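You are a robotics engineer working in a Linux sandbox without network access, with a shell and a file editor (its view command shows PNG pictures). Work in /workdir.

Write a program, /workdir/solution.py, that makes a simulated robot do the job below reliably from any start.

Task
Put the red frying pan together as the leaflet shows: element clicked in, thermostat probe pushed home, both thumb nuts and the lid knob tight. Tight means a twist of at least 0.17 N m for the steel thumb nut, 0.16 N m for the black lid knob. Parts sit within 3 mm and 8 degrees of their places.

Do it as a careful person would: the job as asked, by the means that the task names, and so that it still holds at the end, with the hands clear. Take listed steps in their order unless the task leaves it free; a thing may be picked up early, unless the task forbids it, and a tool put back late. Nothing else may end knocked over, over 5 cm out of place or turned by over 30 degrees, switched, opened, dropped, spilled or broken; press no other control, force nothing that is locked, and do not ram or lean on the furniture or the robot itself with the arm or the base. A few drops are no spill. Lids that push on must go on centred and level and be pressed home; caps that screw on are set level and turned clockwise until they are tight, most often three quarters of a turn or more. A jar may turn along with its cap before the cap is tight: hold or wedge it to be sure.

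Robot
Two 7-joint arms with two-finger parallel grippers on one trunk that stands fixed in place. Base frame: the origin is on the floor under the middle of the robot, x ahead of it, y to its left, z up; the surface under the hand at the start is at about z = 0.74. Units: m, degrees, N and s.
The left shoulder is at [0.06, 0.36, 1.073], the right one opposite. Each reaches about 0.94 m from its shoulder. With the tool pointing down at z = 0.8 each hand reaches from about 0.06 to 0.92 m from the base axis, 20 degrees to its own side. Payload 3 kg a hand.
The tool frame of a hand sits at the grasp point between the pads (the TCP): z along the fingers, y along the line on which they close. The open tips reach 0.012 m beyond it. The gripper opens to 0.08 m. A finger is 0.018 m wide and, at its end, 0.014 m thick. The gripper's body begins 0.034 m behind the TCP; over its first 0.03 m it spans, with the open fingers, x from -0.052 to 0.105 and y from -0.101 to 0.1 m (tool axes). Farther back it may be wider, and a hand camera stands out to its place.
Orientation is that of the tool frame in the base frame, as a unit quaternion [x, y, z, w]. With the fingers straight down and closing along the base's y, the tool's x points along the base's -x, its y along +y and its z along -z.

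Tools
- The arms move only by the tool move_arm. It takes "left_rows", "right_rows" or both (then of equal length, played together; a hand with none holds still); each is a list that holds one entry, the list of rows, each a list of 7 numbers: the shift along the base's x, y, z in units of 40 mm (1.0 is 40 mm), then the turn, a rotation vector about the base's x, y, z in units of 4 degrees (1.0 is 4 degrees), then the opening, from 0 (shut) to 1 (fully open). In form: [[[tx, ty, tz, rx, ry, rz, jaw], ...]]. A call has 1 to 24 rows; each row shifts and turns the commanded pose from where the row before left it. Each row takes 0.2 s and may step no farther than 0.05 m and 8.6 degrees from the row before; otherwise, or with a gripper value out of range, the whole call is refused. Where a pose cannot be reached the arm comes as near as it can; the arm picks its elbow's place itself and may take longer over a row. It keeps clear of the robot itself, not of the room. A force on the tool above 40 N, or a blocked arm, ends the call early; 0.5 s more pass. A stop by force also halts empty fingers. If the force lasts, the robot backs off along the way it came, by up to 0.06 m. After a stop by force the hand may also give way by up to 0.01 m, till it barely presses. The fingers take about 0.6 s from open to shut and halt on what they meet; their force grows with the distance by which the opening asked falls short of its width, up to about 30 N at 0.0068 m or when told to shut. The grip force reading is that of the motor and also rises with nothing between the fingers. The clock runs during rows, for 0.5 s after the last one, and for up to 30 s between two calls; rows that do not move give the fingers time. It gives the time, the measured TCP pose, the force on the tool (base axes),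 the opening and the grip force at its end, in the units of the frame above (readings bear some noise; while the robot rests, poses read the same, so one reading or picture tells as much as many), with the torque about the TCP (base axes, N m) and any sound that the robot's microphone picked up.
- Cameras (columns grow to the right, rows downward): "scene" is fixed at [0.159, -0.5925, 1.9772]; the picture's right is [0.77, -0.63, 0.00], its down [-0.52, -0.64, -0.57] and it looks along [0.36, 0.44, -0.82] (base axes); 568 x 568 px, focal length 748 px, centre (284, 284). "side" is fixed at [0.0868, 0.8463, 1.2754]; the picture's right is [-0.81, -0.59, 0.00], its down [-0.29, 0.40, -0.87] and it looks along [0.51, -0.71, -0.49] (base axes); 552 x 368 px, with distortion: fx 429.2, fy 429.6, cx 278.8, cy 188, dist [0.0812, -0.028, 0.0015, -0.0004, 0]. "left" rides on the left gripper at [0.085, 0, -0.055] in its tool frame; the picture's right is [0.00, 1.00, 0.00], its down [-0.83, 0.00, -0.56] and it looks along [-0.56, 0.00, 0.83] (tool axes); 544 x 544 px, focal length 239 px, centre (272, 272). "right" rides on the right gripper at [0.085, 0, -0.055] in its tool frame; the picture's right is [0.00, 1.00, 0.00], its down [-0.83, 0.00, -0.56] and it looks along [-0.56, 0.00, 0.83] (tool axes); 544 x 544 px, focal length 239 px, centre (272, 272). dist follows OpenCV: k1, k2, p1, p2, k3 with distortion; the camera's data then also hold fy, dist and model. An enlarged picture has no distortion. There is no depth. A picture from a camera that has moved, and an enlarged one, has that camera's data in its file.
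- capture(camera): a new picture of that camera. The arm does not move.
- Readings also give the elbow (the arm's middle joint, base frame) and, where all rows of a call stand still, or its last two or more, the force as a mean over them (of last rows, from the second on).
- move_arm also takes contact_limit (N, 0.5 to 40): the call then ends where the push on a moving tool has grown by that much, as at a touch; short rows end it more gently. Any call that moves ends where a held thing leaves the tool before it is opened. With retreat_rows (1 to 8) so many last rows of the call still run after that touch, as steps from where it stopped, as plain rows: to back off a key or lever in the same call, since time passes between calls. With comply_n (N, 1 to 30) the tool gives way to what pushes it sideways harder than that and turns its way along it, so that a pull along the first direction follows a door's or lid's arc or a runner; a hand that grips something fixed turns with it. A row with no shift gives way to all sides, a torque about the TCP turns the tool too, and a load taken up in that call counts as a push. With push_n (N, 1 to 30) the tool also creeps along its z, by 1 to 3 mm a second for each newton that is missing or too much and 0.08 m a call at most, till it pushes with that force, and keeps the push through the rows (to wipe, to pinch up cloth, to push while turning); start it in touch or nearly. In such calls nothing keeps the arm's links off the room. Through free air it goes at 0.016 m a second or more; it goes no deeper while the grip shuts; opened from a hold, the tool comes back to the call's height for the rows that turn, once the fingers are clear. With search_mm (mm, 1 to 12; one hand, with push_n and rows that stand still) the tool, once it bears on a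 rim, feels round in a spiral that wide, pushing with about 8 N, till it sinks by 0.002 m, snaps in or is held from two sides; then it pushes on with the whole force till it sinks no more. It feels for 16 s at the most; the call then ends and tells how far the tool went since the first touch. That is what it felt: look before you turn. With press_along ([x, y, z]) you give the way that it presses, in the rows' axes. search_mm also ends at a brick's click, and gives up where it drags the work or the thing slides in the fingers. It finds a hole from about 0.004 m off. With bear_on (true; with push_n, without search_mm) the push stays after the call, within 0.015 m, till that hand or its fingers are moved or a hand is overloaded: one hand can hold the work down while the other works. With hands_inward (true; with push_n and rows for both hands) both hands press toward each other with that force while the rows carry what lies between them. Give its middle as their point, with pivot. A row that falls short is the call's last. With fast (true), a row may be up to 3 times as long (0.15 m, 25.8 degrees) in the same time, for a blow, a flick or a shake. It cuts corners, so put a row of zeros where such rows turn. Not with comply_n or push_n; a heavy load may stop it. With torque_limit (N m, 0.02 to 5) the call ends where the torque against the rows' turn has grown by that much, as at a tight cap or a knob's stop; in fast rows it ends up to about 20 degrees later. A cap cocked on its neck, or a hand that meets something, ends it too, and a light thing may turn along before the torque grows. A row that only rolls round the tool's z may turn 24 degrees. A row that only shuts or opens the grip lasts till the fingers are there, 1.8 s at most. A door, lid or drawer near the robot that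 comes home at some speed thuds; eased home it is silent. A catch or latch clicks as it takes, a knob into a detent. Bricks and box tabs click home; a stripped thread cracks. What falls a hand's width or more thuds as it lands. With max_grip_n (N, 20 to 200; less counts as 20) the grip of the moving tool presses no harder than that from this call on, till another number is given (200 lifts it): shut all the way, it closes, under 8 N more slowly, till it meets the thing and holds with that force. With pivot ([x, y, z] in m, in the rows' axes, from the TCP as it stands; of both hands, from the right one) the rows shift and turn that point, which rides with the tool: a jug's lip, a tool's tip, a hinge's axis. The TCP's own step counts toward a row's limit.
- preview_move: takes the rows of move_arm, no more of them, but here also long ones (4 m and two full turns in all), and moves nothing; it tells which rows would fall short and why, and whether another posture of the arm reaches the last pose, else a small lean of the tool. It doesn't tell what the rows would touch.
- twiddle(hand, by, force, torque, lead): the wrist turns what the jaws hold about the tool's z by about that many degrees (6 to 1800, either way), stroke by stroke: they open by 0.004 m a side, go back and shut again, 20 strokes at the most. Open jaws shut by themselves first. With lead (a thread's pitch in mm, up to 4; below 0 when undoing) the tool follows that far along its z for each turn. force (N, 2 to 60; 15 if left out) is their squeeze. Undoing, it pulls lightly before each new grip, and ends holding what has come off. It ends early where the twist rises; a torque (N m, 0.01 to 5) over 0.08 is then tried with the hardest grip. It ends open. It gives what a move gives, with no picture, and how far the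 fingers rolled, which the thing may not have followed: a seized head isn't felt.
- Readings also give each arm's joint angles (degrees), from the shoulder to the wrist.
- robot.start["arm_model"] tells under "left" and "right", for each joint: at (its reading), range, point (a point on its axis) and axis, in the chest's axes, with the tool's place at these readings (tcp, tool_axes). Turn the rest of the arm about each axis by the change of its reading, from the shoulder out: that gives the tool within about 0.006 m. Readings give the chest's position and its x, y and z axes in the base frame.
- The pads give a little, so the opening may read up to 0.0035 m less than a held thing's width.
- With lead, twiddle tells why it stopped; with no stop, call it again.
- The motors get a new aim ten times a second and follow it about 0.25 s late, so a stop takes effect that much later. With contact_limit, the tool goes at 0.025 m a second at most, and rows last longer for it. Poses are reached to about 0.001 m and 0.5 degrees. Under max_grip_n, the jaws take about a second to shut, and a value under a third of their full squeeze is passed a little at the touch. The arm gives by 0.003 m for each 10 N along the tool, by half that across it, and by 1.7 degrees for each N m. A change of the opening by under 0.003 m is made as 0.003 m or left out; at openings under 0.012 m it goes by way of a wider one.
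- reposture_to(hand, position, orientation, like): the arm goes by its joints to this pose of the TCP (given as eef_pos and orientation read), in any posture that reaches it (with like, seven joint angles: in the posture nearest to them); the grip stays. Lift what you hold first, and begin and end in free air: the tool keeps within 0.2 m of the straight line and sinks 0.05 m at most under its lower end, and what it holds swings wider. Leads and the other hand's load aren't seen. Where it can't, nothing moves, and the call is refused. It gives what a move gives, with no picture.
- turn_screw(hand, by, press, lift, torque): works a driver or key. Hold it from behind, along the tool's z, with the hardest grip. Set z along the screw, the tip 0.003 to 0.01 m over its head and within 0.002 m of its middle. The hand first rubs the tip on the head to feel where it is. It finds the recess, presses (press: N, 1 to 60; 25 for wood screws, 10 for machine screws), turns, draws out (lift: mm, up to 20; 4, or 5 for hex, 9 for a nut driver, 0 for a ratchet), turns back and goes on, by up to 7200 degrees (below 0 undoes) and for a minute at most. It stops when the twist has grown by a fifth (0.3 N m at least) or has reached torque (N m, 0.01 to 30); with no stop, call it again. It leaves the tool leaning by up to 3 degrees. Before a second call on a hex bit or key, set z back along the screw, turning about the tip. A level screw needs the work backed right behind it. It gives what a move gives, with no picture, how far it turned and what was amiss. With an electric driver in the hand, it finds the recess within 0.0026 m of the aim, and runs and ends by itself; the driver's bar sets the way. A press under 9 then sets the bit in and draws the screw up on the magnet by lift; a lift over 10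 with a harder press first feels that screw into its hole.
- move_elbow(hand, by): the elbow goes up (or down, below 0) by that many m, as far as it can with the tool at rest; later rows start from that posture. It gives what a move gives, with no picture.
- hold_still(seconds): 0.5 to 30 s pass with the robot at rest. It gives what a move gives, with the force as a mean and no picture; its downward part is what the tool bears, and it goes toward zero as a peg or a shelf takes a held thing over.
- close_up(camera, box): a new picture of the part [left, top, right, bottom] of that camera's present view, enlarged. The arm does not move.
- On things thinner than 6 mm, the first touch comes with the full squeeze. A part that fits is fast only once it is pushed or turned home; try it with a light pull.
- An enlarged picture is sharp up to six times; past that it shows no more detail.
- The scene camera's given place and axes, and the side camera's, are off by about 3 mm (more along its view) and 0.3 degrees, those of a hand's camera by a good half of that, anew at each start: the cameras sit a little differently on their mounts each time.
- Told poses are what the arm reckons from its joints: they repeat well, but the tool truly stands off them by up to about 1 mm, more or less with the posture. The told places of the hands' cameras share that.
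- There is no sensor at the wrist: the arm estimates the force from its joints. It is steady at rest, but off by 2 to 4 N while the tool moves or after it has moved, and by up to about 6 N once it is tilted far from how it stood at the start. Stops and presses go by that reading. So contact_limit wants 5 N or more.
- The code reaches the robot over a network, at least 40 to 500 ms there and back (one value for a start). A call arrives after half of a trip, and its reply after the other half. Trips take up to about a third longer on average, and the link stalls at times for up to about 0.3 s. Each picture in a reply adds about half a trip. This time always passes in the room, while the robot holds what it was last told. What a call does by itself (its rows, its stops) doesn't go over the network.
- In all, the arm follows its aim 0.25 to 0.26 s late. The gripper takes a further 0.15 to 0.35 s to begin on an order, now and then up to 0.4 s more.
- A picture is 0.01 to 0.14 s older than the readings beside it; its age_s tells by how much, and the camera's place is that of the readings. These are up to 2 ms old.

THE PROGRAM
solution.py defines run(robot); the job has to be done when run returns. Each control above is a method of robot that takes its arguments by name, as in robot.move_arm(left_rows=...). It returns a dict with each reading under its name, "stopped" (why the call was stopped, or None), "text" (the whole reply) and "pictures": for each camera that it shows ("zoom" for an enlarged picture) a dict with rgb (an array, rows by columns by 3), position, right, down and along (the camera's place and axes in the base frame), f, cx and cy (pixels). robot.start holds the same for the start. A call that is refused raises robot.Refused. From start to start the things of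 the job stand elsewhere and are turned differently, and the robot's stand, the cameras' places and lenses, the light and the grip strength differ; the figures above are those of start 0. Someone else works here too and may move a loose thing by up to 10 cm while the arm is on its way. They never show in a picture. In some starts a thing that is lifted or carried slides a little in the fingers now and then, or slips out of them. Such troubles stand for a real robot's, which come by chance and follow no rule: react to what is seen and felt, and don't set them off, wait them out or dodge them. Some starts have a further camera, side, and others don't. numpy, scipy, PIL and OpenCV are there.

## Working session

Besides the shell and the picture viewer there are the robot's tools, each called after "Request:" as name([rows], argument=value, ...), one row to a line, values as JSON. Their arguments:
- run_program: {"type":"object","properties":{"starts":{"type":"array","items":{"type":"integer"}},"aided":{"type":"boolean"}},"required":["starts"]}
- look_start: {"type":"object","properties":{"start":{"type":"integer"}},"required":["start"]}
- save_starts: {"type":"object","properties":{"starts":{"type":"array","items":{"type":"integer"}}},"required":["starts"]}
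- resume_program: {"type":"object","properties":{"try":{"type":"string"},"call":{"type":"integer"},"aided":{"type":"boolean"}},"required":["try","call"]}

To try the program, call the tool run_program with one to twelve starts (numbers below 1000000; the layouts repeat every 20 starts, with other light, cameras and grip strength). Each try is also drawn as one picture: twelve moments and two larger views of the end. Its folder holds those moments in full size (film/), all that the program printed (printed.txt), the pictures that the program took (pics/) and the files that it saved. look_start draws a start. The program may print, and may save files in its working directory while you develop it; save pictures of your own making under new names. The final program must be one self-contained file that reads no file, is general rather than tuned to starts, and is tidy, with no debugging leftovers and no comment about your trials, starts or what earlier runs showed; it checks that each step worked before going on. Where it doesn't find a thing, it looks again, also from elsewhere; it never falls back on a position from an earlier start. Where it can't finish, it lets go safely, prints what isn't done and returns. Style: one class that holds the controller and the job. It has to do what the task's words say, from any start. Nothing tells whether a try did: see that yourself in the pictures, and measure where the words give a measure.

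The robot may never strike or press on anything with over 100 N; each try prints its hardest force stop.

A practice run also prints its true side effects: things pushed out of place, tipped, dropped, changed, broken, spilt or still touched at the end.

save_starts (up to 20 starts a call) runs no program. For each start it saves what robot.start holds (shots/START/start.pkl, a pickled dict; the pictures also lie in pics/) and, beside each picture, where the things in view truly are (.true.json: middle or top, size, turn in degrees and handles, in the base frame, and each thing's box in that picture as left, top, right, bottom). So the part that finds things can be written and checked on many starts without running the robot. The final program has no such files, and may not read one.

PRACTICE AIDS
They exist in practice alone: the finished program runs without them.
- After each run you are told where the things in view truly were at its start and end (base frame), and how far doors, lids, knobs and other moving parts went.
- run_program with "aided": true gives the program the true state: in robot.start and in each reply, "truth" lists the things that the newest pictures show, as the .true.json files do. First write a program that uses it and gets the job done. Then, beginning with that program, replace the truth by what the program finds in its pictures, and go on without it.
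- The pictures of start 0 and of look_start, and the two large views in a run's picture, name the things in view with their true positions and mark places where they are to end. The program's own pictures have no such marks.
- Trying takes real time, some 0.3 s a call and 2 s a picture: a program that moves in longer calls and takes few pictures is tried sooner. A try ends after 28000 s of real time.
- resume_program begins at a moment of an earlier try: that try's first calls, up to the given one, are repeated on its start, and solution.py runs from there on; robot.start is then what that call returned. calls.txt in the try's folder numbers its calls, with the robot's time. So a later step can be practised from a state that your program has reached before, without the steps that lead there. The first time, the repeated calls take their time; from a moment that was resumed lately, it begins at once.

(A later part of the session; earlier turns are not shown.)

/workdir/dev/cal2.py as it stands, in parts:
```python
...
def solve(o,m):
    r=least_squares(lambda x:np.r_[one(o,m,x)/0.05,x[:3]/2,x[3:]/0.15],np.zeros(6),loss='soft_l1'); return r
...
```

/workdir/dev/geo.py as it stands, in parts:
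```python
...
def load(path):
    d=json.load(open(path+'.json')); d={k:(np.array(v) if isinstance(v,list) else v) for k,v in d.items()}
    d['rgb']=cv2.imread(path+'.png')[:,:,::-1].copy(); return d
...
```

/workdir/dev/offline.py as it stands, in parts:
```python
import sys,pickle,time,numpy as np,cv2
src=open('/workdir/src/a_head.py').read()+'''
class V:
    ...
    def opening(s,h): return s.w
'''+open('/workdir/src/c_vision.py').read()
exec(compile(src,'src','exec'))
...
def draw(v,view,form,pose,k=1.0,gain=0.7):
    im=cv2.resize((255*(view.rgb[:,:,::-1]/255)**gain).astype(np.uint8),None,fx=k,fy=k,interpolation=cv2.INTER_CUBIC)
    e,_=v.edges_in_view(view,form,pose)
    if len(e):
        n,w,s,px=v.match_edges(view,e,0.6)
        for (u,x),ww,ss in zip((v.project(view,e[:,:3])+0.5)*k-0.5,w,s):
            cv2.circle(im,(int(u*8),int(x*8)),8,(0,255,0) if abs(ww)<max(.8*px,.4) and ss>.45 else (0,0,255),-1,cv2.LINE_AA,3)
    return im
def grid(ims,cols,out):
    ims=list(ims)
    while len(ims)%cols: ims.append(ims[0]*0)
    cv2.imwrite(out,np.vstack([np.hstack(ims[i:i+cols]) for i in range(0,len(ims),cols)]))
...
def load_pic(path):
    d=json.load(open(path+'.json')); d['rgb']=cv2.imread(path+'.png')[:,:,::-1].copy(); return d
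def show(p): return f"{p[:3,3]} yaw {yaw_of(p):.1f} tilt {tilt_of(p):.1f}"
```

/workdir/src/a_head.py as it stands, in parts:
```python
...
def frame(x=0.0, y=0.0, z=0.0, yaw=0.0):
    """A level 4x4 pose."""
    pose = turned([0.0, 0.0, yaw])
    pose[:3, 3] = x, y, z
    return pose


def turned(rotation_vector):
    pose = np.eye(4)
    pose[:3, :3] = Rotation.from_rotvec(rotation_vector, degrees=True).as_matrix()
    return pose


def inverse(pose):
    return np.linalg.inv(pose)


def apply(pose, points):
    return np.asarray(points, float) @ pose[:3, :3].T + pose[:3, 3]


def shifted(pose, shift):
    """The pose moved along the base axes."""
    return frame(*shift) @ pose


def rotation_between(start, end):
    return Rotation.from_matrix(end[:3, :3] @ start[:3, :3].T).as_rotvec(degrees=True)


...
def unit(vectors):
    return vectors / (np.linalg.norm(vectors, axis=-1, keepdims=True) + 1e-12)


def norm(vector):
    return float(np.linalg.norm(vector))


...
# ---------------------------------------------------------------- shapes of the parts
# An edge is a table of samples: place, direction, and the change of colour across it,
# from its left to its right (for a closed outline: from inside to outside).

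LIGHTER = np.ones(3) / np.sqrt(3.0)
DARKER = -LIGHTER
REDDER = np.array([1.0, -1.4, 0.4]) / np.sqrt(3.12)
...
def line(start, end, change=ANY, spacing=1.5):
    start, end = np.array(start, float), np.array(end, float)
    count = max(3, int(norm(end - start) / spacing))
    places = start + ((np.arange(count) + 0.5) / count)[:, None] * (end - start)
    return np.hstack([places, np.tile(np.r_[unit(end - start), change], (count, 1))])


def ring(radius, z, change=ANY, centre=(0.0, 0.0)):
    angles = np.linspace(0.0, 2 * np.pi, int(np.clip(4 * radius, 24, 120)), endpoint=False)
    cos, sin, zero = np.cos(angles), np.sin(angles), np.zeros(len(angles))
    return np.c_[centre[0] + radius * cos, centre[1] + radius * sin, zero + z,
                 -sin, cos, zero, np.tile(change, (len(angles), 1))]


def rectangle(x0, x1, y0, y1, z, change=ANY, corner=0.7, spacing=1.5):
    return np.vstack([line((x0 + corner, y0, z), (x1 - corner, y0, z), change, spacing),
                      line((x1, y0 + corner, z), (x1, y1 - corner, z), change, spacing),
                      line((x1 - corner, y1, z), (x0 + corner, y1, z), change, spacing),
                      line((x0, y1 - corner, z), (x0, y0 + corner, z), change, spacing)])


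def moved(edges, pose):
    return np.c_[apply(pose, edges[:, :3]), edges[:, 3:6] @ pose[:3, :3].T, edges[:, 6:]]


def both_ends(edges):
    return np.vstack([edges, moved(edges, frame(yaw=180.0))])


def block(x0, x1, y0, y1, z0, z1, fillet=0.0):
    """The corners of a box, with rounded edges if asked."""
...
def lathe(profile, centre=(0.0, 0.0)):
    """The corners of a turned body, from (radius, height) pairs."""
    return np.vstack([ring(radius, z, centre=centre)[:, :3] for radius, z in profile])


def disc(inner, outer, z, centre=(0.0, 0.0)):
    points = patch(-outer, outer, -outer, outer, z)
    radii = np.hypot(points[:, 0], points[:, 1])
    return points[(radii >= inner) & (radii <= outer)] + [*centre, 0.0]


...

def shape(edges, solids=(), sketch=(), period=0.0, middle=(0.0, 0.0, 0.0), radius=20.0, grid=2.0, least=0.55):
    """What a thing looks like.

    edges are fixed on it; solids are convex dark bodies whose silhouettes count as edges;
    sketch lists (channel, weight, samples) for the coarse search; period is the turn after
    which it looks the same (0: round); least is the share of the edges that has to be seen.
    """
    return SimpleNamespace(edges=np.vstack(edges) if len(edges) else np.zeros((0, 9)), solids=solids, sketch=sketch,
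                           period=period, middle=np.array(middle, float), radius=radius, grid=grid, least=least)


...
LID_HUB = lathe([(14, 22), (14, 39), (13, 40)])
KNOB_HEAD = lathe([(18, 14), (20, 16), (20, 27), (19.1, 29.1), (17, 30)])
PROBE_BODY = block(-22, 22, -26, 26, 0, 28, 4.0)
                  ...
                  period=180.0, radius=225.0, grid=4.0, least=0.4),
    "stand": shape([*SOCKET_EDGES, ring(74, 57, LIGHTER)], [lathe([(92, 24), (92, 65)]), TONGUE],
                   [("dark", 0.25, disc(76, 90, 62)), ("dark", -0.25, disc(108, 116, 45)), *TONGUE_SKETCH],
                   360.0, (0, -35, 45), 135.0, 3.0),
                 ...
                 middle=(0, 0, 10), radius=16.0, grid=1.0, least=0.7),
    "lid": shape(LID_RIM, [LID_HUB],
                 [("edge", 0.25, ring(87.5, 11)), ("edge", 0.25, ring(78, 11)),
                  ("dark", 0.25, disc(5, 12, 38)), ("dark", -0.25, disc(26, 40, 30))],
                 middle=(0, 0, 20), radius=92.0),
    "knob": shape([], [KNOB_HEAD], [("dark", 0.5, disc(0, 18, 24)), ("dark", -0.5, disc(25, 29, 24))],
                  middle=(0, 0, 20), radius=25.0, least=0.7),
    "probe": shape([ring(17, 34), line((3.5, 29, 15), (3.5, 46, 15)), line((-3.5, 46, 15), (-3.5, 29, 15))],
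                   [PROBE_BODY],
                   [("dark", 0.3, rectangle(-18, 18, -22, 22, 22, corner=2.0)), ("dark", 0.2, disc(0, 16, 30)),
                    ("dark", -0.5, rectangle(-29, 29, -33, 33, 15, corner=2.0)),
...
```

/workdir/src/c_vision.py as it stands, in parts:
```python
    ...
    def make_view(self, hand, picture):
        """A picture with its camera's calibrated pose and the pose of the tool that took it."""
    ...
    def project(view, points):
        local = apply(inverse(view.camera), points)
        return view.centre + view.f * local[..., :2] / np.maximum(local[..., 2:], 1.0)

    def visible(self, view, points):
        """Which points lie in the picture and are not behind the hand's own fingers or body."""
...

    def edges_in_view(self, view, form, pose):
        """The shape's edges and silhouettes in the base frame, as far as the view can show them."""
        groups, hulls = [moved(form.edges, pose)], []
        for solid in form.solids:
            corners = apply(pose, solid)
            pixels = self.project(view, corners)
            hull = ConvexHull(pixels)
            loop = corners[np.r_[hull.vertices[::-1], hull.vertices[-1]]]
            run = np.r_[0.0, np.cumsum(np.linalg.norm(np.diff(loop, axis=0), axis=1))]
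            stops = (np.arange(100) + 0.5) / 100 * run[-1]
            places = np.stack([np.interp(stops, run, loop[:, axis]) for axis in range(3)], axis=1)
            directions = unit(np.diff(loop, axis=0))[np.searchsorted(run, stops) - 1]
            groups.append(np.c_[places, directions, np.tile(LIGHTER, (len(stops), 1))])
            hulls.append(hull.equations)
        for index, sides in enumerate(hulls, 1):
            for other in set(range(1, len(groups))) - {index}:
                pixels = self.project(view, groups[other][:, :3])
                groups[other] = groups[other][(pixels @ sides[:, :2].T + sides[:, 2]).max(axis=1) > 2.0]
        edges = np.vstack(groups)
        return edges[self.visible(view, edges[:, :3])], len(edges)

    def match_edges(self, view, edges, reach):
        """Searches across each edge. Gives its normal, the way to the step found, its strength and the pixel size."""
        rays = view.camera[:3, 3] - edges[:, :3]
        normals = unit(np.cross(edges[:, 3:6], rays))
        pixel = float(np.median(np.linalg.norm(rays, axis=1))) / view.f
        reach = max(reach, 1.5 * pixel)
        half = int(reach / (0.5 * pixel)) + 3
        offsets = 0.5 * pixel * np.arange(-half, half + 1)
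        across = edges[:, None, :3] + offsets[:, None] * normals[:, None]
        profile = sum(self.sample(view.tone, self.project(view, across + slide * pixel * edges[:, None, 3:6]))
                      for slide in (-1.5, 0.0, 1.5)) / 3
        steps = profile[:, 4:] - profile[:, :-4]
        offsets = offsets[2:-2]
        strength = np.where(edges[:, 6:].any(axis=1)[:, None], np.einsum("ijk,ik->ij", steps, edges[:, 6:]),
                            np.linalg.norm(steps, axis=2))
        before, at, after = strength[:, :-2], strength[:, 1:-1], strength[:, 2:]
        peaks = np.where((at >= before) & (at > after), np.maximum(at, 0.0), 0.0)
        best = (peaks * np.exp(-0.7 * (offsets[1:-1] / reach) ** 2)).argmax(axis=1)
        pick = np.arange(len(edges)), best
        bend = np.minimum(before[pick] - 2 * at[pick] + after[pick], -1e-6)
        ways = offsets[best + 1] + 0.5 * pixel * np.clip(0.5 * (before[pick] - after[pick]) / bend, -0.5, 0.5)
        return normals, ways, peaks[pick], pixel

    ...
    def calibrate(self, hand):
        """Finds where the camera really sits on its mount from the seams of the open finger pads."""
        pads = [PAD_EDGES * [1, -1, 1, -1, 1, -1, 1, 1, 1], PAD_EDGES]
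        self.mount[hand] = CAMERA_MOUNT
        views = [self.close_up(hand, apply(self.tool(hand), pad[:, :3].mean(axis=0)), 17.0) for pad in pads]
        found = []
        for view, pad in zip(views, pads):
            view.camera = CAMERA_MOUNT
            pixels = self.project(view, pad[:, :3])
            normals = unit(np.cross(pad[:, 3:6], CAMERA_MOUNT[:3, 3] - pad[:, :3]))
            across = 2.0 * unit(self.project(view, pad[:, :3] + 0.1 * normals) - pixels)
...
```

View /tmp/a.png

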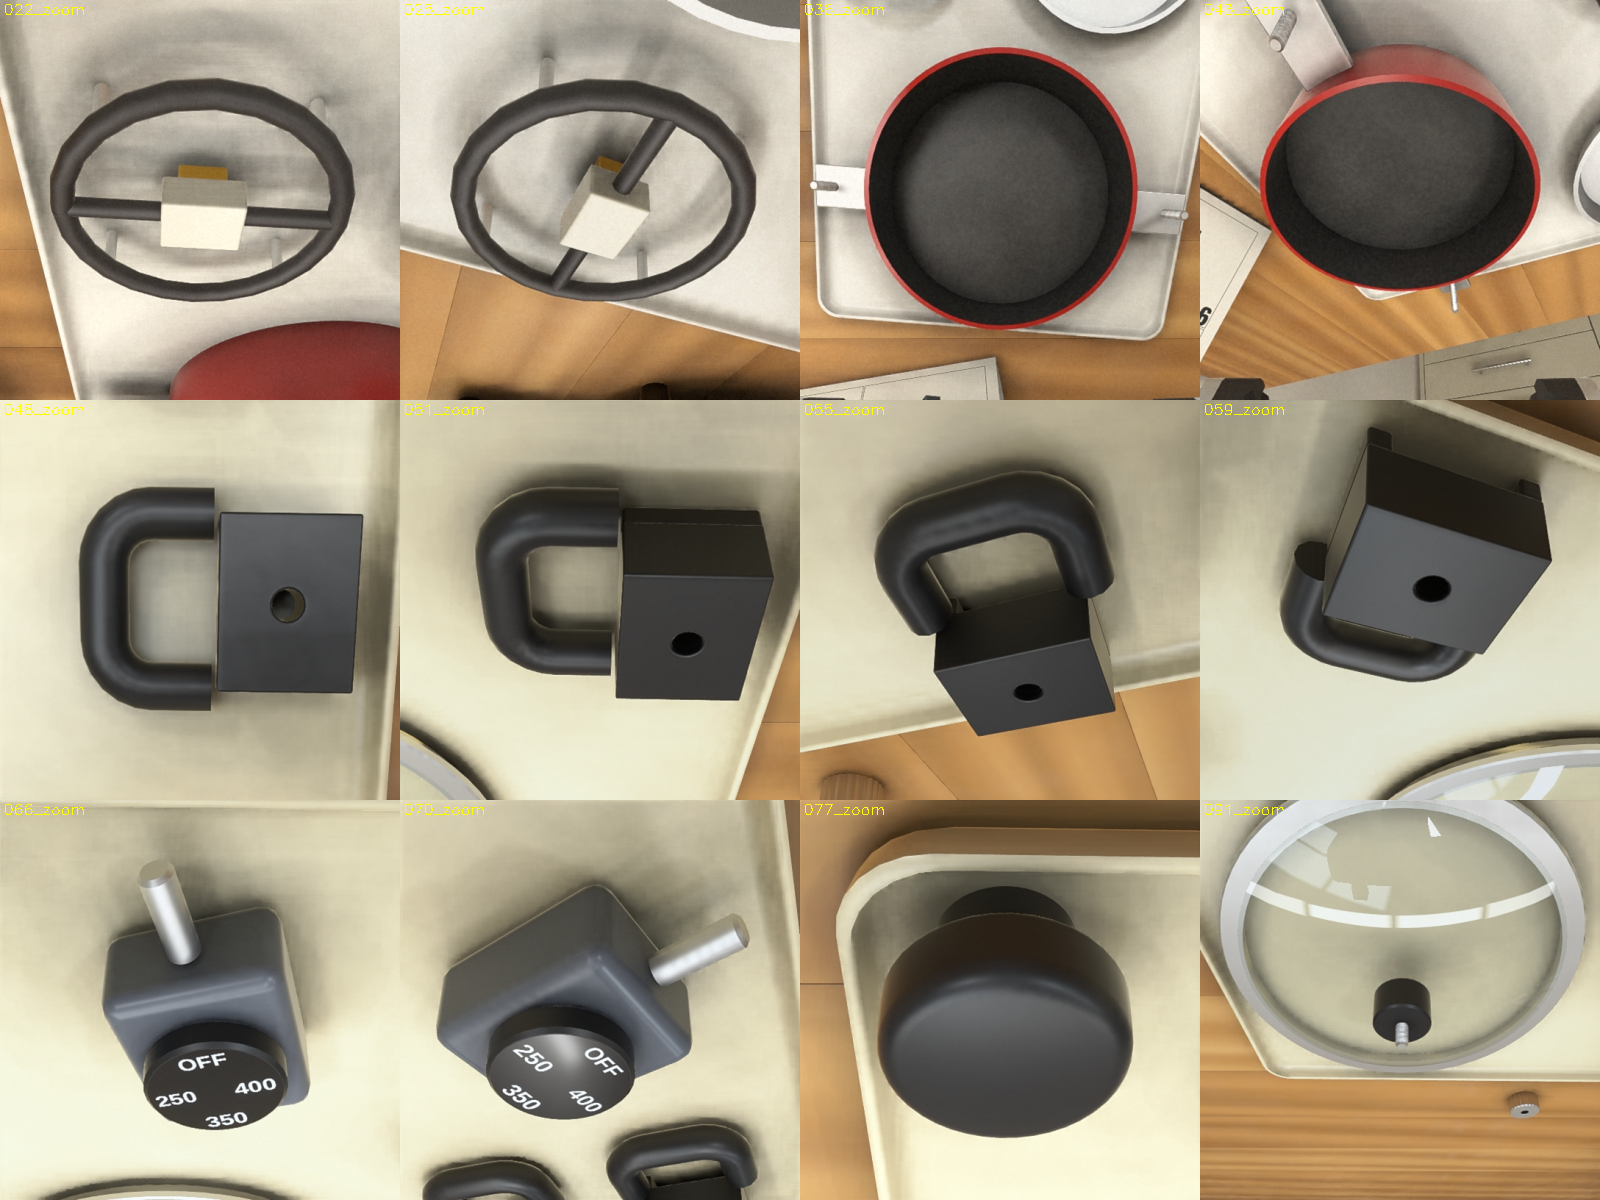

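```bash
cd /workdir; python3 - <<'E'
s=open('src/a_head.py').read()
s=s.replace('''# An edge is a table of samples: place, direction, and the change of colour across it,
# from its left to its right (for a closed outline: from inside to outside).''','''# An edge is a table of samples: place, direction, the change of colour across it from its left
# to its right (for a closed outline: from inside to outside), and the radius if it is a rod's flank.''')
s=s.replace("np.tile(np.r_[unit(end - start), change], (count, 1))","np.tile(np.r_[unit(end - start), change, 0.0], (count, 1))")
s=s.replace("np.tile(change, (len(angles), 1))]","np.tile(change, (len(angles), 1)), zero]")
s=s.replace('''def moved(edges, pose):''','''def rod(axis, radius):
    """Both flanks of a round rod along the given edge."""
    flank = np.c_[axis[:, :9], np.full(len(axis), radius)]
    return np.vstack([flank, flank * [1, 1, 1, -1, -1, -1, 1, 1, 1, 1]])


def moved(edges, pose):''')
s=s.replace('''def shape(edges, solids=(), sketch=(), period=0.0, middle=(0.0, 0.0, 0.0), radius=20.0, grid=2.0, least=0.55):''',
'''def shape(edges, solids=(), screens=(), sketch=(), period=0.0, middle=(0.0, 0.0, 0.0), radius=20.0, grid=2.0,
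          least=0.55):''')
s=s.replace('''    return SimpleNamespace(edges=np.vstack(edges) if len(edges) else np.zeros((0, 9)), solids=solids, sketch=sketch,
                           period=period, middle=np.array(middle, float), radius=radius, grid=grid, least=least)''',
'''    faces = [np.unique(ConvexHull(body).equations.round(4), axis=0) for body in (*solids, *screens)]
    return SimpleNamespace(edges=np.vstack([np.zeros((0, 10)), *edges]), solids=solids, faces=faces, sketch=sketch,
                           period=period, middle=np.array(middle, float), radius=radius, grid=grid, least=least)''')
s=s.replace('''TONGUE],
                   [("dark", 0.25, disc(76''','''TONGUE], (),
                   [("dark", 0.25, disc(76''').replace("[LID_HUB],\n","[LID_HUB], (),\n").replace("[KNOB_HEAD], [(","[KNOB_HEAD], (), [(").replace("[PROBE_BODY],\n","[PROBE_BODY], (),\n")
s=s.replace('''    return np.vstack([ring(radius, z, centre=centre)[:, :3] for radius, z in profile])''','''    angles = np.linspace(0.0, 2 * np.pi, 48, endpoint=False)
    return np.array([[centre[0] + radius * np.cos(angle), centre[1] + radius * np.sin(angle), z]
                     for radius, z in profile for angle in angles])''')
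open('src/a_head.py','w').write(s)
s=open('src/c_vision.py').read()
a=s.index('    def edges_in_view'); b=s.index('    def match_edges')
s=s[:a]+'''    def edges_in_view(self, view, form, pose):
        """The shape's edges and silhouettes in the base frame as far as the view shows them, and how many it could."""
        groups, outlines = [form.edges], []
        for corners in form.solids:
            hull = ConvexHull(self.project(view, apply(pose, corners)))
            loop = corners[np.r_[hull.vertices[::-1], hull.vertices[-1]]]
            run = np.r_[0.0, np.cumsum(np.linalg.norm(np.diff(loop, axis=0), axis=1))]
            stops = np.arange(0.5, run[-1], max(1.5, run[-1] / 120))
            places = np.stack([np.interp(stops, run, loop[:, axis]) for axis in range(3)], axis=1)
            directions = unit(np.diff(loop, axis=0))[np.searchsorted(run, stops) - 1]
            groups.append(np.c_[places, directions, np.tile([*LIGHTER, 0.0], (len(stops), 1))])
            outlines.append(hull.equations)
        for index, sides in enumerate(outlines, 1):
            for other in set(range(1, len(groups))) - {index}:
                pixels = self.project(view, apply(pose, groups[other][:, :3]))
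                groups[other] = groups[other][(pixels @ sides[:, :2].T + sides[:, 2]).max(axis=1) > 2.0]
        edges, eye = np.vstack(groups), (inverse(pose) @ view.camera)[:3, 3]
        edges[:, :3] += edges[:, 9:] * unit(np.cross(edges[:, 3:6], eye - edges[:, :3]))
        for faces in form.faces:
            outside = faces[:, :3] @ eye + faces[:, 3] + 0.7
            closing = (eye - edges[:, :3]) @ faces[:, :3].T
            shares = outside / np.where(np.abs(closing) < 1e-9, 1e-9, closing)
            enters = np.where(closing > -1e-9, shares, -np.inf).max(axis=1)
            leaves = np.where(closing > -1e-9, np.inf, shares).min(axis=1)
            edges = edges[enters > np.minimum(leaves, 1.0)]
        edges = moved(edges, pose)
        return edges[self.visible(view, edges[:, :3])], len(edges)

'''+s[b:]
s=s.replace('edges[:, 6:].any(axis=1)','edges[:, 6:9].any(axis=1)').replace('steps, edges[:, 6:])','steps, edges[:, 6:9])')
s=s.replace("PAD_EDGES * [1, -1, 1, -1, 1, -1, 1, 1, 1]","PAD_EDGES * [1, -1, 1, -1, 1, -1, 1, 1, 1, 1]")
open('src/c_vision.py','w').write(s)
E
cat > dev/dims.py <<'E'
from offline import *
from scipy.spatial import cKDTree
def views_of(run,names,mount,w=80):
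    v=V(); v.mount=mount; v.w=w; out=[]
    for n in names:
        p=load_pic(f'/workdir/runs/{run}/pics/{n}')
        h=n.split('_')[1] if 'zoom' not in n else views_of.hand
        out.append(v.make_view(h,p))
    return out
def dims(groups,build,par,free,reaches=(4,3,2,1.5,1,0.7),out='/tmp/a.png',rise=0.05,cols=3,k=1.0):
    "groups: list of [views,pose,rise,lean]; each view gets a small own shift"
    v=V(); par=dict(par); offs=[[np.zeros(3) for _ in g[0]] for g in groups]; firsts=[g[1].copy() for g in groups]
    nv=sum(len(g[0]) for g in groups); N=len(free)+6*len(groups)+3*nv
    for reach in reaches:
        f=build(par); fs=[build({**par,q:par[q]+0.05}) for q in free]; A=[];B=[];W=[]; c=len(free)+6*len(groups)
        H=np.zeros(N); D=np.zeros(N); H[:len(free)]=1/5**2
        for gi,g in enumerate(groups):
            o=len(free)+6*gi; H[o:o+6]=np.array([30,30,g[2],*np.radians([g[3],g[3],30 if f.period else .01])])**-2.
            D[o:o+6]=np.r_[(g[1]-firsts[gi])[:3,3],np.radians(rotation_between(firsts[gi],g[1]))]
            for vi,view in enumerate(g[0]):
                v.mount[view.hand]=inverse(view.tool)@view.camera
                p=shifted(g[1],offs[gi][vi]); e,_=v.edges_in_view(view,f,p); n,w,s,px=v.match_edges(view,e,reach)
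                J=np.zeros((len(e),N))
                for j,f2 in enumerate(fs):
                    e2,_=v.edges_in_view(view,f2,p); d,i=cKDTree(e2[:,:6]*[1,1,1,3,3,3]).query(e[:,:6]*[1,1,1,3,3,3])
                    J[:,j]=np.clip(((e2[i,:3]-e[:,:3])*n).sum(1)/0.05,-2,2)*(d<1.2)
                J[:,o:o+6]=np.c_[n,np.cross(e[:,:3]-p[:3,3],n)]; J[:,c:c+3]=n; H[c:c+3]=1/0.3**2; D[c:c+3]=offs[gi][vi]; c+=3
                A.append(J);B.append(w);W.append(np.clip(s/1.2,0,1)*0.3/max(.5*px,.15*reach)**2)
        A,B,W=np.vstack(A),np.concatenate(B),np.concatenate(W); x=np.zeros(N)
        for wd in(1,.5,.3,.3):
            w=W/(1+((B-A@x)/(wd*reach))**2)**2; x=np.linalg.solve(A.T@(w[:,None]*A)+np.diag(H),A.T@(w*B)-H*D)
        for j,q in enumerate(free): par[q]+=x[j]
        c=len(free)+6*len(groups)
        for gi,g in enumerate(groups):
            o=len(free)+6*gi; t=g[1][:3,3]; g[1]=frame(*(t+x[o:o+3]))@turned(np.degrees(x[o+3:o+6]))@frame(*-t)@g[1]
            for vi in range(len(g[0])): offs[gi][vi]=offs[gi][vi]+x[c:c+3]; c+=3
    print({q:round(float(par[q]),2) for q in free},[show(g[1]) for g in groups],'med',np.median(abs(B-A@x)).round(2),'maxoff',max(abs(o).max() for oo in offs for o in oo).round(2))
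    ims=[]
    for gi,g in enumerate(groups):
        for vi,view in enumerate(g[0]):
            v.mount[view.hand]=inverse(view.tool)@view.camera; ims.append(draw(v,view,build(par),shifted(g[1],offs[gi][vi]),k))
    if out: grid(ims,cols,out)
    return par,ims
M9=pickle.load(open('/workdir/runs/009_start9/st.pkl','rb'))[2]
def Z(run,hand,nums,w=80):
    views_of.hand=hand; return views_of(run,[f'{n:03d}_zoom' for n in nums],M9,w)
E
cat > dev/d1.py <<'E'
from dims import *
R='004_start9'; IM=[]
def el(p): return shape([rectangle(-p['a'],p['a'],-p['b'],p['b'],p['t']),rod(ring(p['R'],p['z'],LIGHTER),p['r']),both_ends(rod(line((15,0,p['zs']),(40,0,p['zs']),LIGHTER),p['rs']))],screens=[block(-13,13,-10,10,11,22.8)],period=180)
p=dict(a=13,b=10,t=23,R=45.8,z=17,r=3.5,zs=17,rs=3)
IM+=dims([[Z(R,'left',[18,22,25]),frame(416,287,744,-95),.01,.01]],el,p,list(p))[1]
def di(p): return shape([ring(p['a'],p['t']),ring(p['b'],p['t']),ring(p['c'],p['f']),ring(p['d'],p['f'])])
p=dict(a=65.9,b=62.8,t=17,c=57.1,f=3,d=19.5)
dims([[Z(R,'left',[29,32]),frame(419,420,744),.01,.01]],di,p,list(p))
def pan(p):
    l=np.vstack([line((92,-p['w'],p['lz']),(122,-p['w'],p['lz'])),line((p['L'],-12,p['lz']),(p['L'],12,p['lz'])),line((122,p['w'],p['lz']),(92,p['w'],p['lz'])),rod(line((p['s'],0,30),(p['s'],0,52)),p['sr']),ring(2.6,p['st'],centre=(p['s'],0))])
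    return shape([ring(p['a'],p['t'],LIGHTER),ring(p['b'],p['t'],-REDDER),both_ends(l)],screens=[lathe([(80,0),(86,44.5)])],period=180)
p=dict(a=83.5,b=86.5,t=44,w=14,lz=26,L=125,s=112,sr=3,st=56)
IM+=dims([[Z(R,'left',[36,39,43]),frame(588,351,744,-95),.01,.01]],pan,p,list(p))[1]
def lid(p): return shape([ring(p['a'],p['za']),ring(p['b'],p['zb']),rod(line((0,0,42),(0,0,49)),p['sr']),ring(2.5,p['st'])],[lathe([(p['h'],p['h0']),(p['h'],p['h1']-.7),(p['h']-.7,p['h1'])])])
p=dict(a=87.5,za=9,b=78.1,zb=9,sr=3,st=52,h=14,h0=22,h1=40)
IM+=dims([[Z(R,'right',[88,91]),frame(594,-306,744),.01,.01]],lid,p,list(p),(6,4,3,2,1.5,1,.7))[1]
grid(IM,4,'/tmp/a.png')
E
cd dev; time python3 d1.py
```

```text
{'a': 12.89, 'b': 9.82, 't': 22.09, 'R': 43.87, 'z': 15.97, 'r': 3.62, 'zs': 15.99, 'rs': 3.06} ['[416.22 286.96 744.  ] yaw -94.6 tilt 0.0'] med 0.07 maxoff 0.13
{'a': 66.03, 'b': 62.9, 't': 17.05, 'c': 57.24, 'f': 3.05, 'd': 19.48} ['[418.63 420.   744.  ] yaw 0.0 tilt 0.0'] med 0.04 maxoff 0.04
{'a': 82.86, 'b': 85.98, 't': 44.79, 'w': 13.56, 'lz': 25.48, 'L': 124.95, 's': 111.88, 'sr': 2.86, 'st': 55.38} ['[587.73 350.21 744.  ] yaw -94.6 tilt 0.0'] med 0.08 maxoff 0.28
{'a': 86.21, 'za': 10.98, 'b': 76.91, 'zb': 10.91, 'sr': 2.98, 'st': 48.59, 'h': 13.89, 'h0': 24.08, 'h1': 40.61} ['[ 594.06 -305.4   744.  ] yaw 0.0 tilt 0.0'] med 0.04 maxoff 0.14
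real	0m1.518s
user	0m1.548s
sys	0m0.114s
```

View /tmp/a.png

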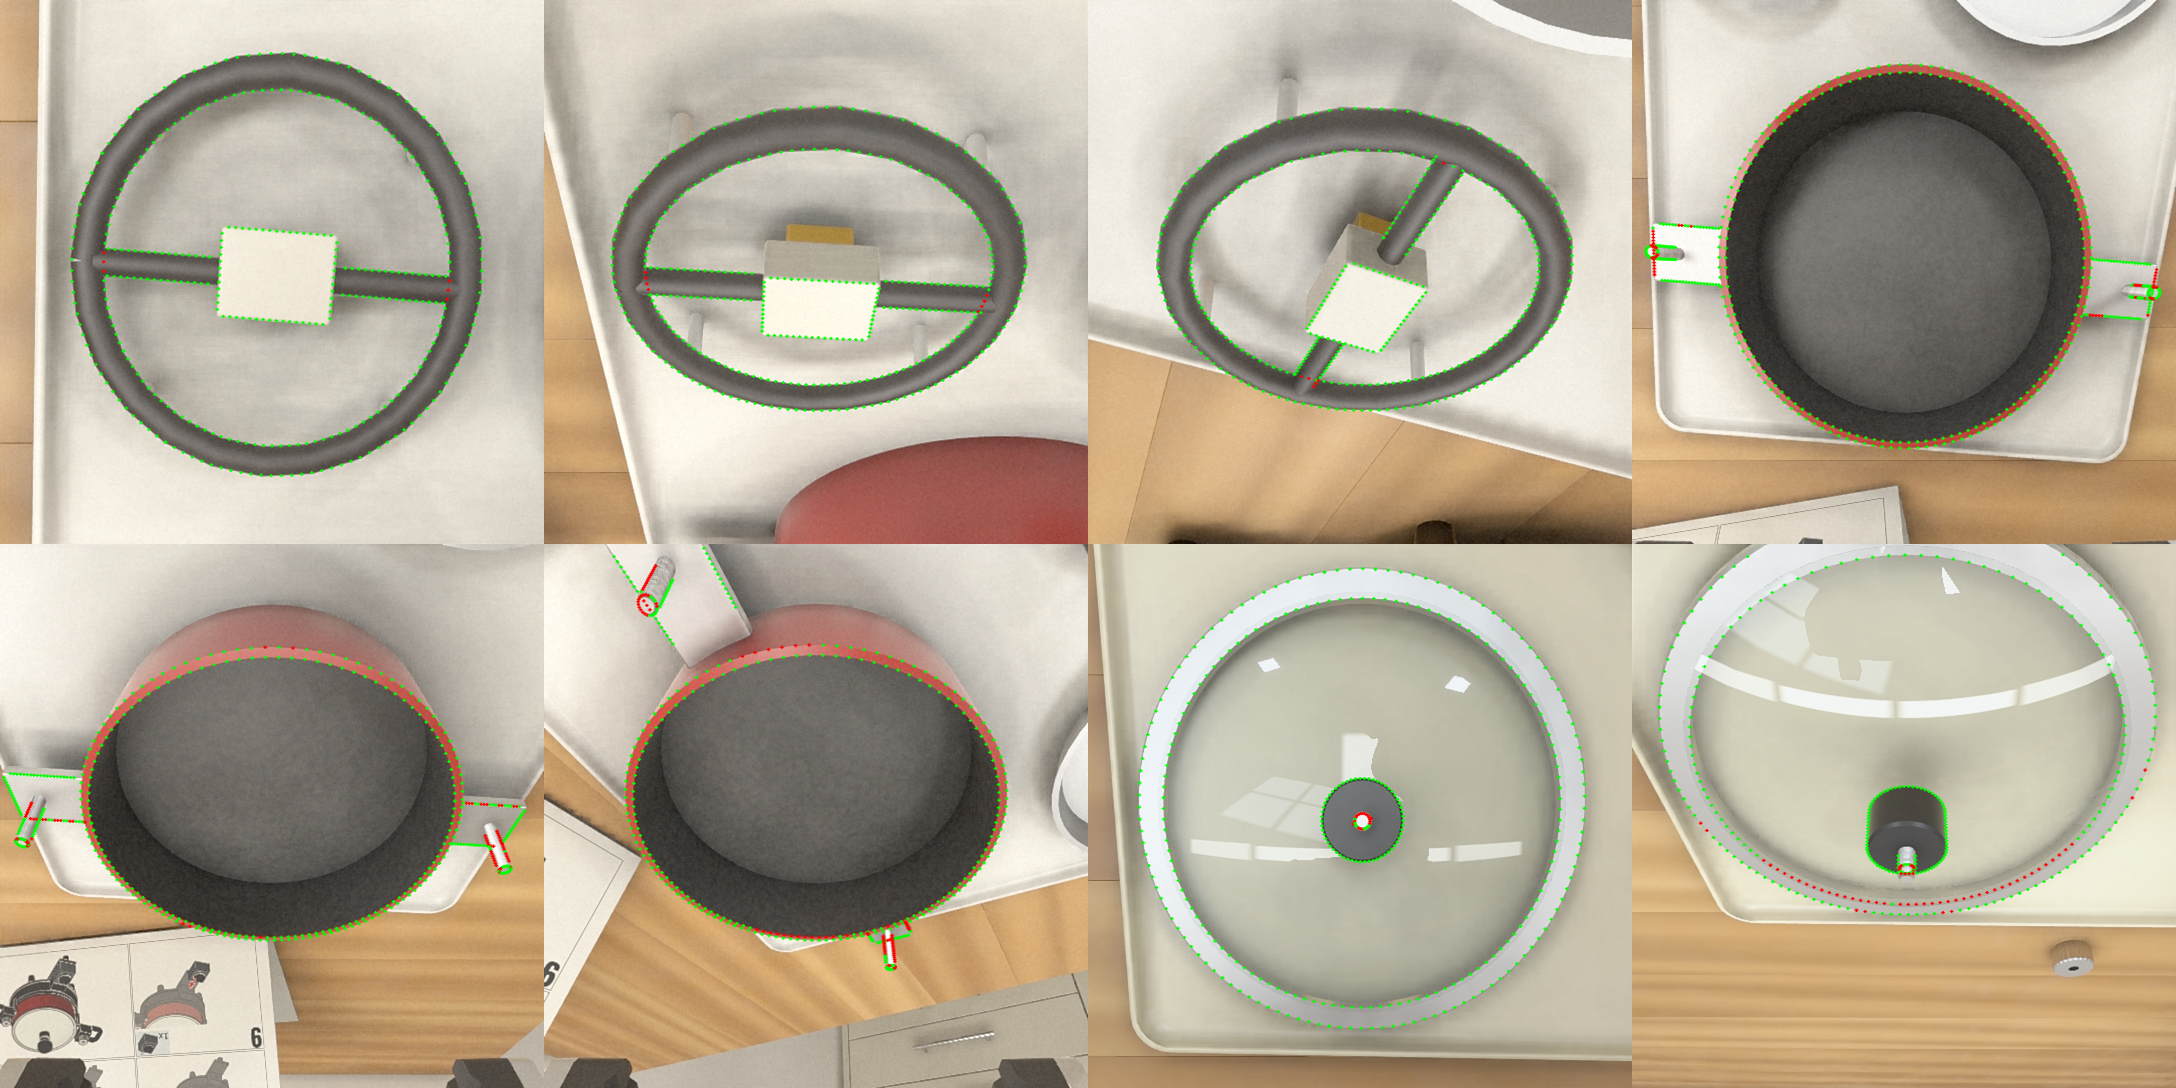

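```bash
cd /workdir/dev; cat > d2.py <<'E'
from dims import *
R='004_start9'; IM=[]
def loop(p):
    w,L,c,z=p['w'],p['L'],p['c'],p['z']
    pts=[(19,-w),(L-c,-w)]+[(L-c+c*np.sin(a),-w+c-c*np.cos(a)) for a in np.radians([30,60,90])]
    pts+= [(x,-y) for x,y in pts[::-1]]
    return rod(np.vstack([line((*a,z),(*b,z),LIGHTER) for a,b in zip(pts,pts[1:])]),p['r'])
def ha(p): return shape([loop(p),ring(p['br'],p['t']),rectangle(-p['a'],p['a'],-p['b'],p['b'],p['t'])],screens=[block(-16,16,-20,20,6,24)],period=360)
p=dict(w=24,L=47.5,c=12,z=13,r=6,br=3.8,t=24.5,a=16,b=20)
IM+=dims([[Z(R,'right',[48,51,55,59]),frame(477,-180,744,-91)@frame(-19,0,0),.01,.01]],ha,p,list(p))[1]
def pr(p): return shape([ring(p['d'],p['dz']),rod(line((0,29,p['pz']),(0,46,p['pz'])),p['pr']),moved(ring(3,0),frame(0,p['tip'],p['pz'])@turned([-90,0,0]))],[block(-p['a'],p['a'],-p['b'],p['b'],p['z0'],p['t'],p['f']),lathe([(p['d'],28),(p['d'],p['dz'])])],period=360)
p=dict(d=17,dz=34,pz=14,pr=4,tip=49,a=22,b=26,t=28,f=4,z0=0)
IM+=dims([[Z(R,'right',[62,66,70]),frame(392,-289,744,105)@frame(0,-11.5,0),.01,.01]],pr,p,list(p))[1]
def kn(p):
    r,f,t=p['r'],p['f'],p['t']
    return shape([],[lathe([(r-1,p['z0']),(r,p['z0']+1)]+[(r-f+f*np.cos(a),t-f+f*np.sin(a)) for a in np.radians([0,30,60,90])]),lathe([(p['n'],0),(p['n'],13)])])
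p=dict(r=20,f=4,t=30,z0=13,n=12)
IM+=dims([[Z(R,'right',[73,77]),frame(366,-372,744),.01,.01]],kn,p,list(p))[1]
def nut(p): return shape([ring(p['a'],p['t']),ring(p['b'],p['t'],LIGHTER)])
p=dict(a=11.75,b=3.3,t=14)
IM+=dims([[Z(R,'right',[81,84]),frame(575,-86,740),.01,.01]],nut,p,list(p))[1]
grid([cv2.resize(i,(430,430),interpolation=cv2.INTER_AREA) for i in IM],4,'/tmp/a.png')
E
python3 d2.py
```

```text
{'w': 22.26, 'L': 50.43, 'c': 10.65, 'z': 15.6, 'r': 5.58, 'br': 3.81, 't': 24.45, 'a': 15.95, 'b': 19.92} ['[ 476.7  -160.41  744.  ] yaw -91.0 tilt 0.0'] med 0.1 maxoff 0.54
{'d': 16.95, 'dz': 35.16, 'pz': 14.57, 'pr': 4.03, 'tip': 49.22, 'a': 21.82, 'b': 25.87, 't': 26.41, 'f': 4.75, 'z0': 1.02} ['[ 403.28 -285.87  744.  ] yaw 104.9 tilt 0.0'] med 0.05 maxoff 0.14
{'r': 19.99, 'f': 3.42, 't': 27.89, 'z0': 14.62, 'n': 11.9} ['[ 366.28 -371.22  744.  ] yaw 0.0 tilt 0.0'] med 0.03 maxoff 0.38
{'a': 11.58, 'b': 3.3, 't': 14.52} ['[575.41 -85.84 740.  ] yaw 0.0 tilt 0.0'] med 0.01 maxoff 0.11
```

View /tmp/a.png

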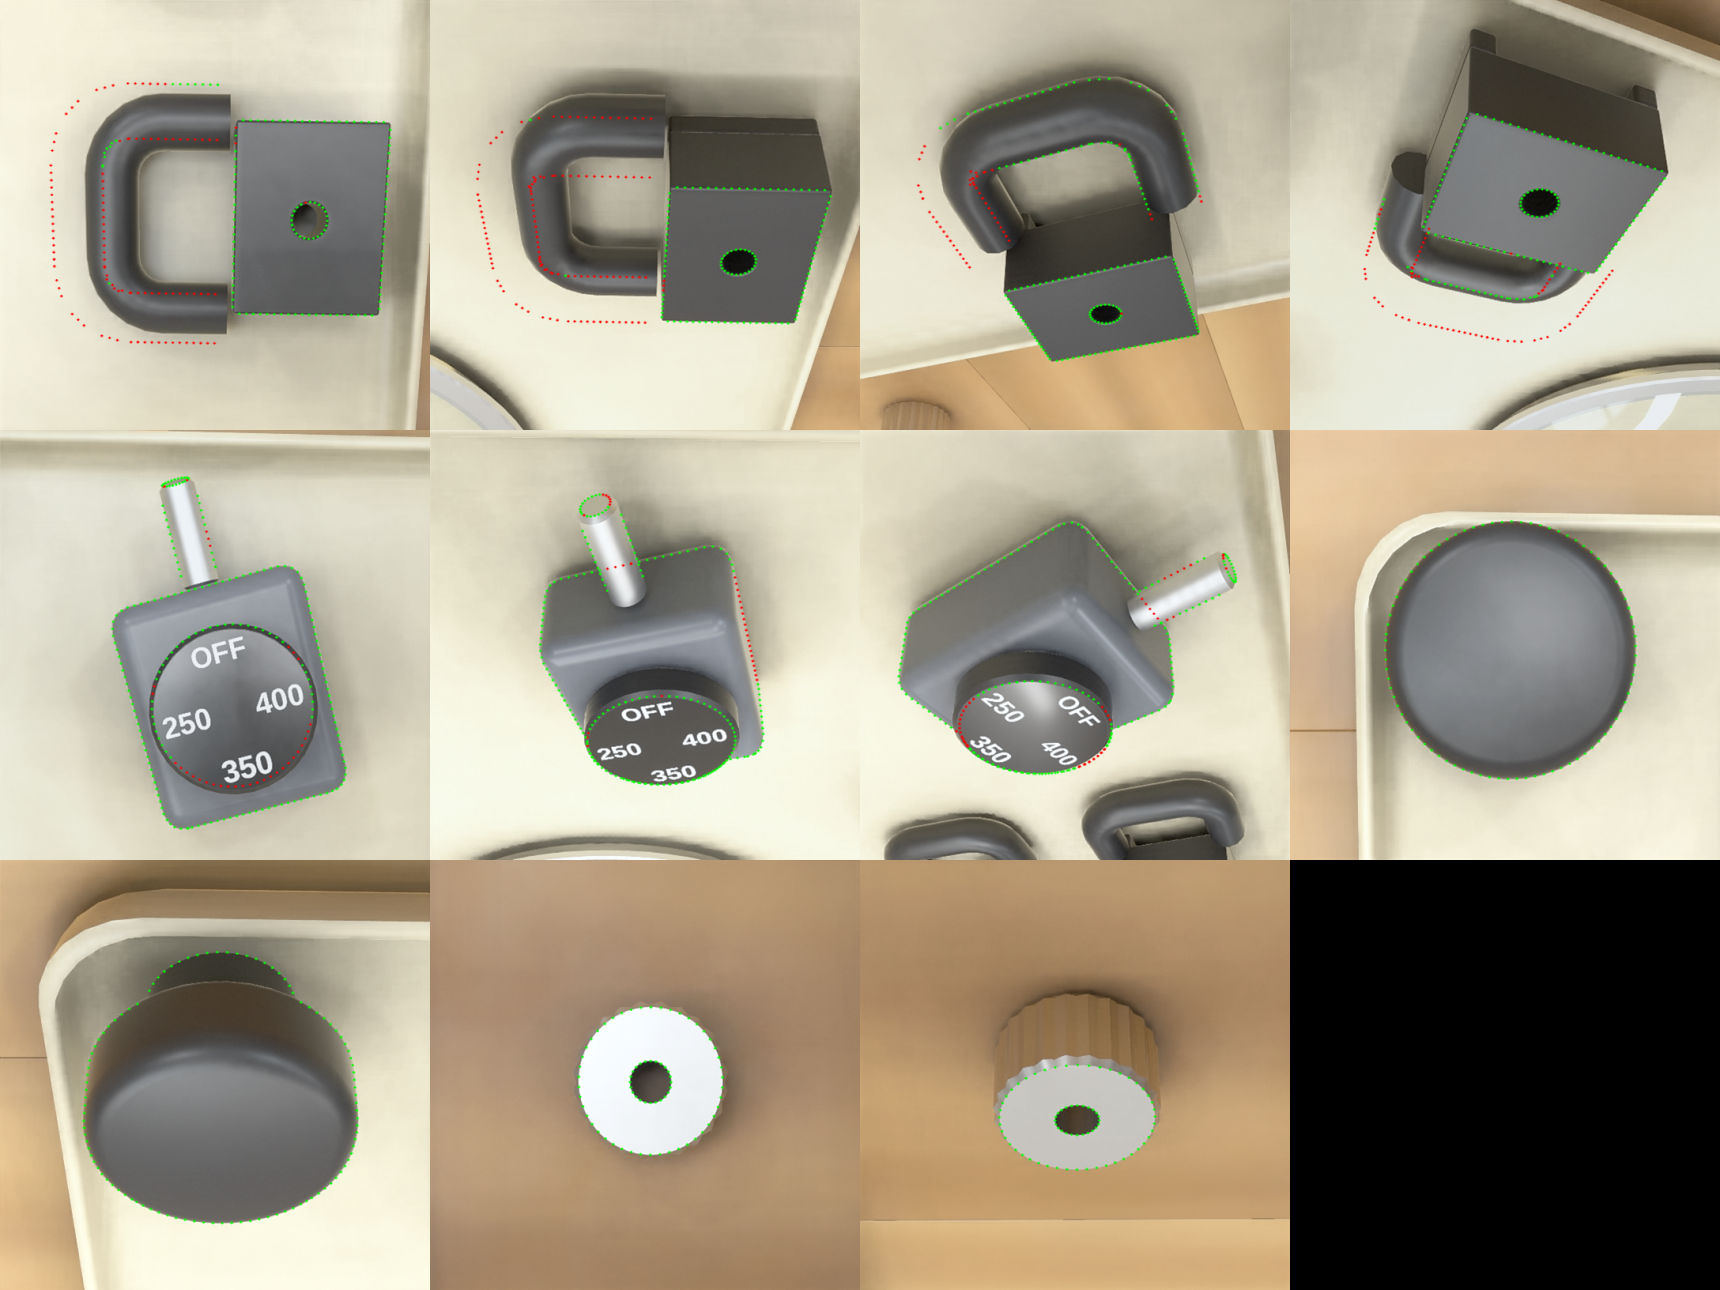

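```bash
cd /workdir/dev; cat > d3.py <<'E'
from dims import *
exec(open('d2.py').read().split('p=dict')[0].split('\n',1)[1])
p=dict(w=21,L=44,c=11,z=6,r=6,br=3.8,t=24.5,a=16,b=20)
IM+=dims([[Z(R,'right',[48,51,55,59]),frame(477,-180,744,-91)@frame(-19,0,0),.01,.01]],ha,p,list(p))[1]
def st(p):
    return shape([rectangle(-p['s'],p['s'],-p['s'],p['s'],p['sz'],DARKER),rectangle(-p['hx'],p['hx'],-p['hy'],p['hy'],p['sz'],LIGHTER),ring(p['c'],p['cz']),ring(p['i'],p['t']),ring(p['o'],p['t']),
      rectangle(-p['pw'],p['pw'],p['p0'],p['p1'],p['pz']),line((-p['tw'],-120,p['tz']),(-p['tw'],-167,p['tz'])),line((p['tw'],-120,p['tz']),(p['tw'],-167,p['tz'])),line((-22,p['te'],p['tz']),(22,p['te'],p['tz']))],period=360)
p=dict(s=13,sz=43,hx=8.4,hy=5.4,c=74,cz=57,i=85,t=65,o=92,pw=20,p0=-118,p1=-93,pz=55,tw=24,tz=26,te=-169)
I2=dims([[Z(R,'left',[4,8,11,15]),frame(562,76,740,-90.5),.01,.01]],st,p,list(p),(2,2,1.5,1,.7))[1]
grid([cv2.resize(i,(400,400),interpolation=cv2.INTER_AREA) for i in IM],4,'/tmp/a.png'); a=cv2.imread('/tmp/a.png')
grid([cv2.resize(i,(800,800),interpolation=cv2.INTER_CUBIC) for i in I2],2,'/tmp/a.png'); cv2.imwrite('/tmp/a.png',np.vstack([a,cv2.imread('/tmp/a.png')]))
E
python3 d3.py
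```

```text
{'w': 21.05, 'L': 44.07, 'c': 11.35, 'z': 7.32, 'r': 5.95, 'br': 3.81, 't': 24.44, 'a': 15.95, 'b': 19.92} ['[ 476.66 -160.39  744.  ] yaw -91.0 tilt 0.0'] med 0.06 maxoff 0.46
{'s': 13.13, 'sz': 43.37, 'hx': 8.43, 'hy': 5.44, 'c': 74.01, 'cz': 57.44, 'i': 85.65, 't': 65.5, 'o': 92.2, 'pw': 19.82, 'p0': -118.1, 'p1': -92.54, 'pz': 55.31, 'tw': 23.34, 'tz': 26.85, 'te': -169.0} ['[562.7   75.76 740.  ] yaw -90.5 tilt 0.0'] med 0.07 maxoff 0.21
```

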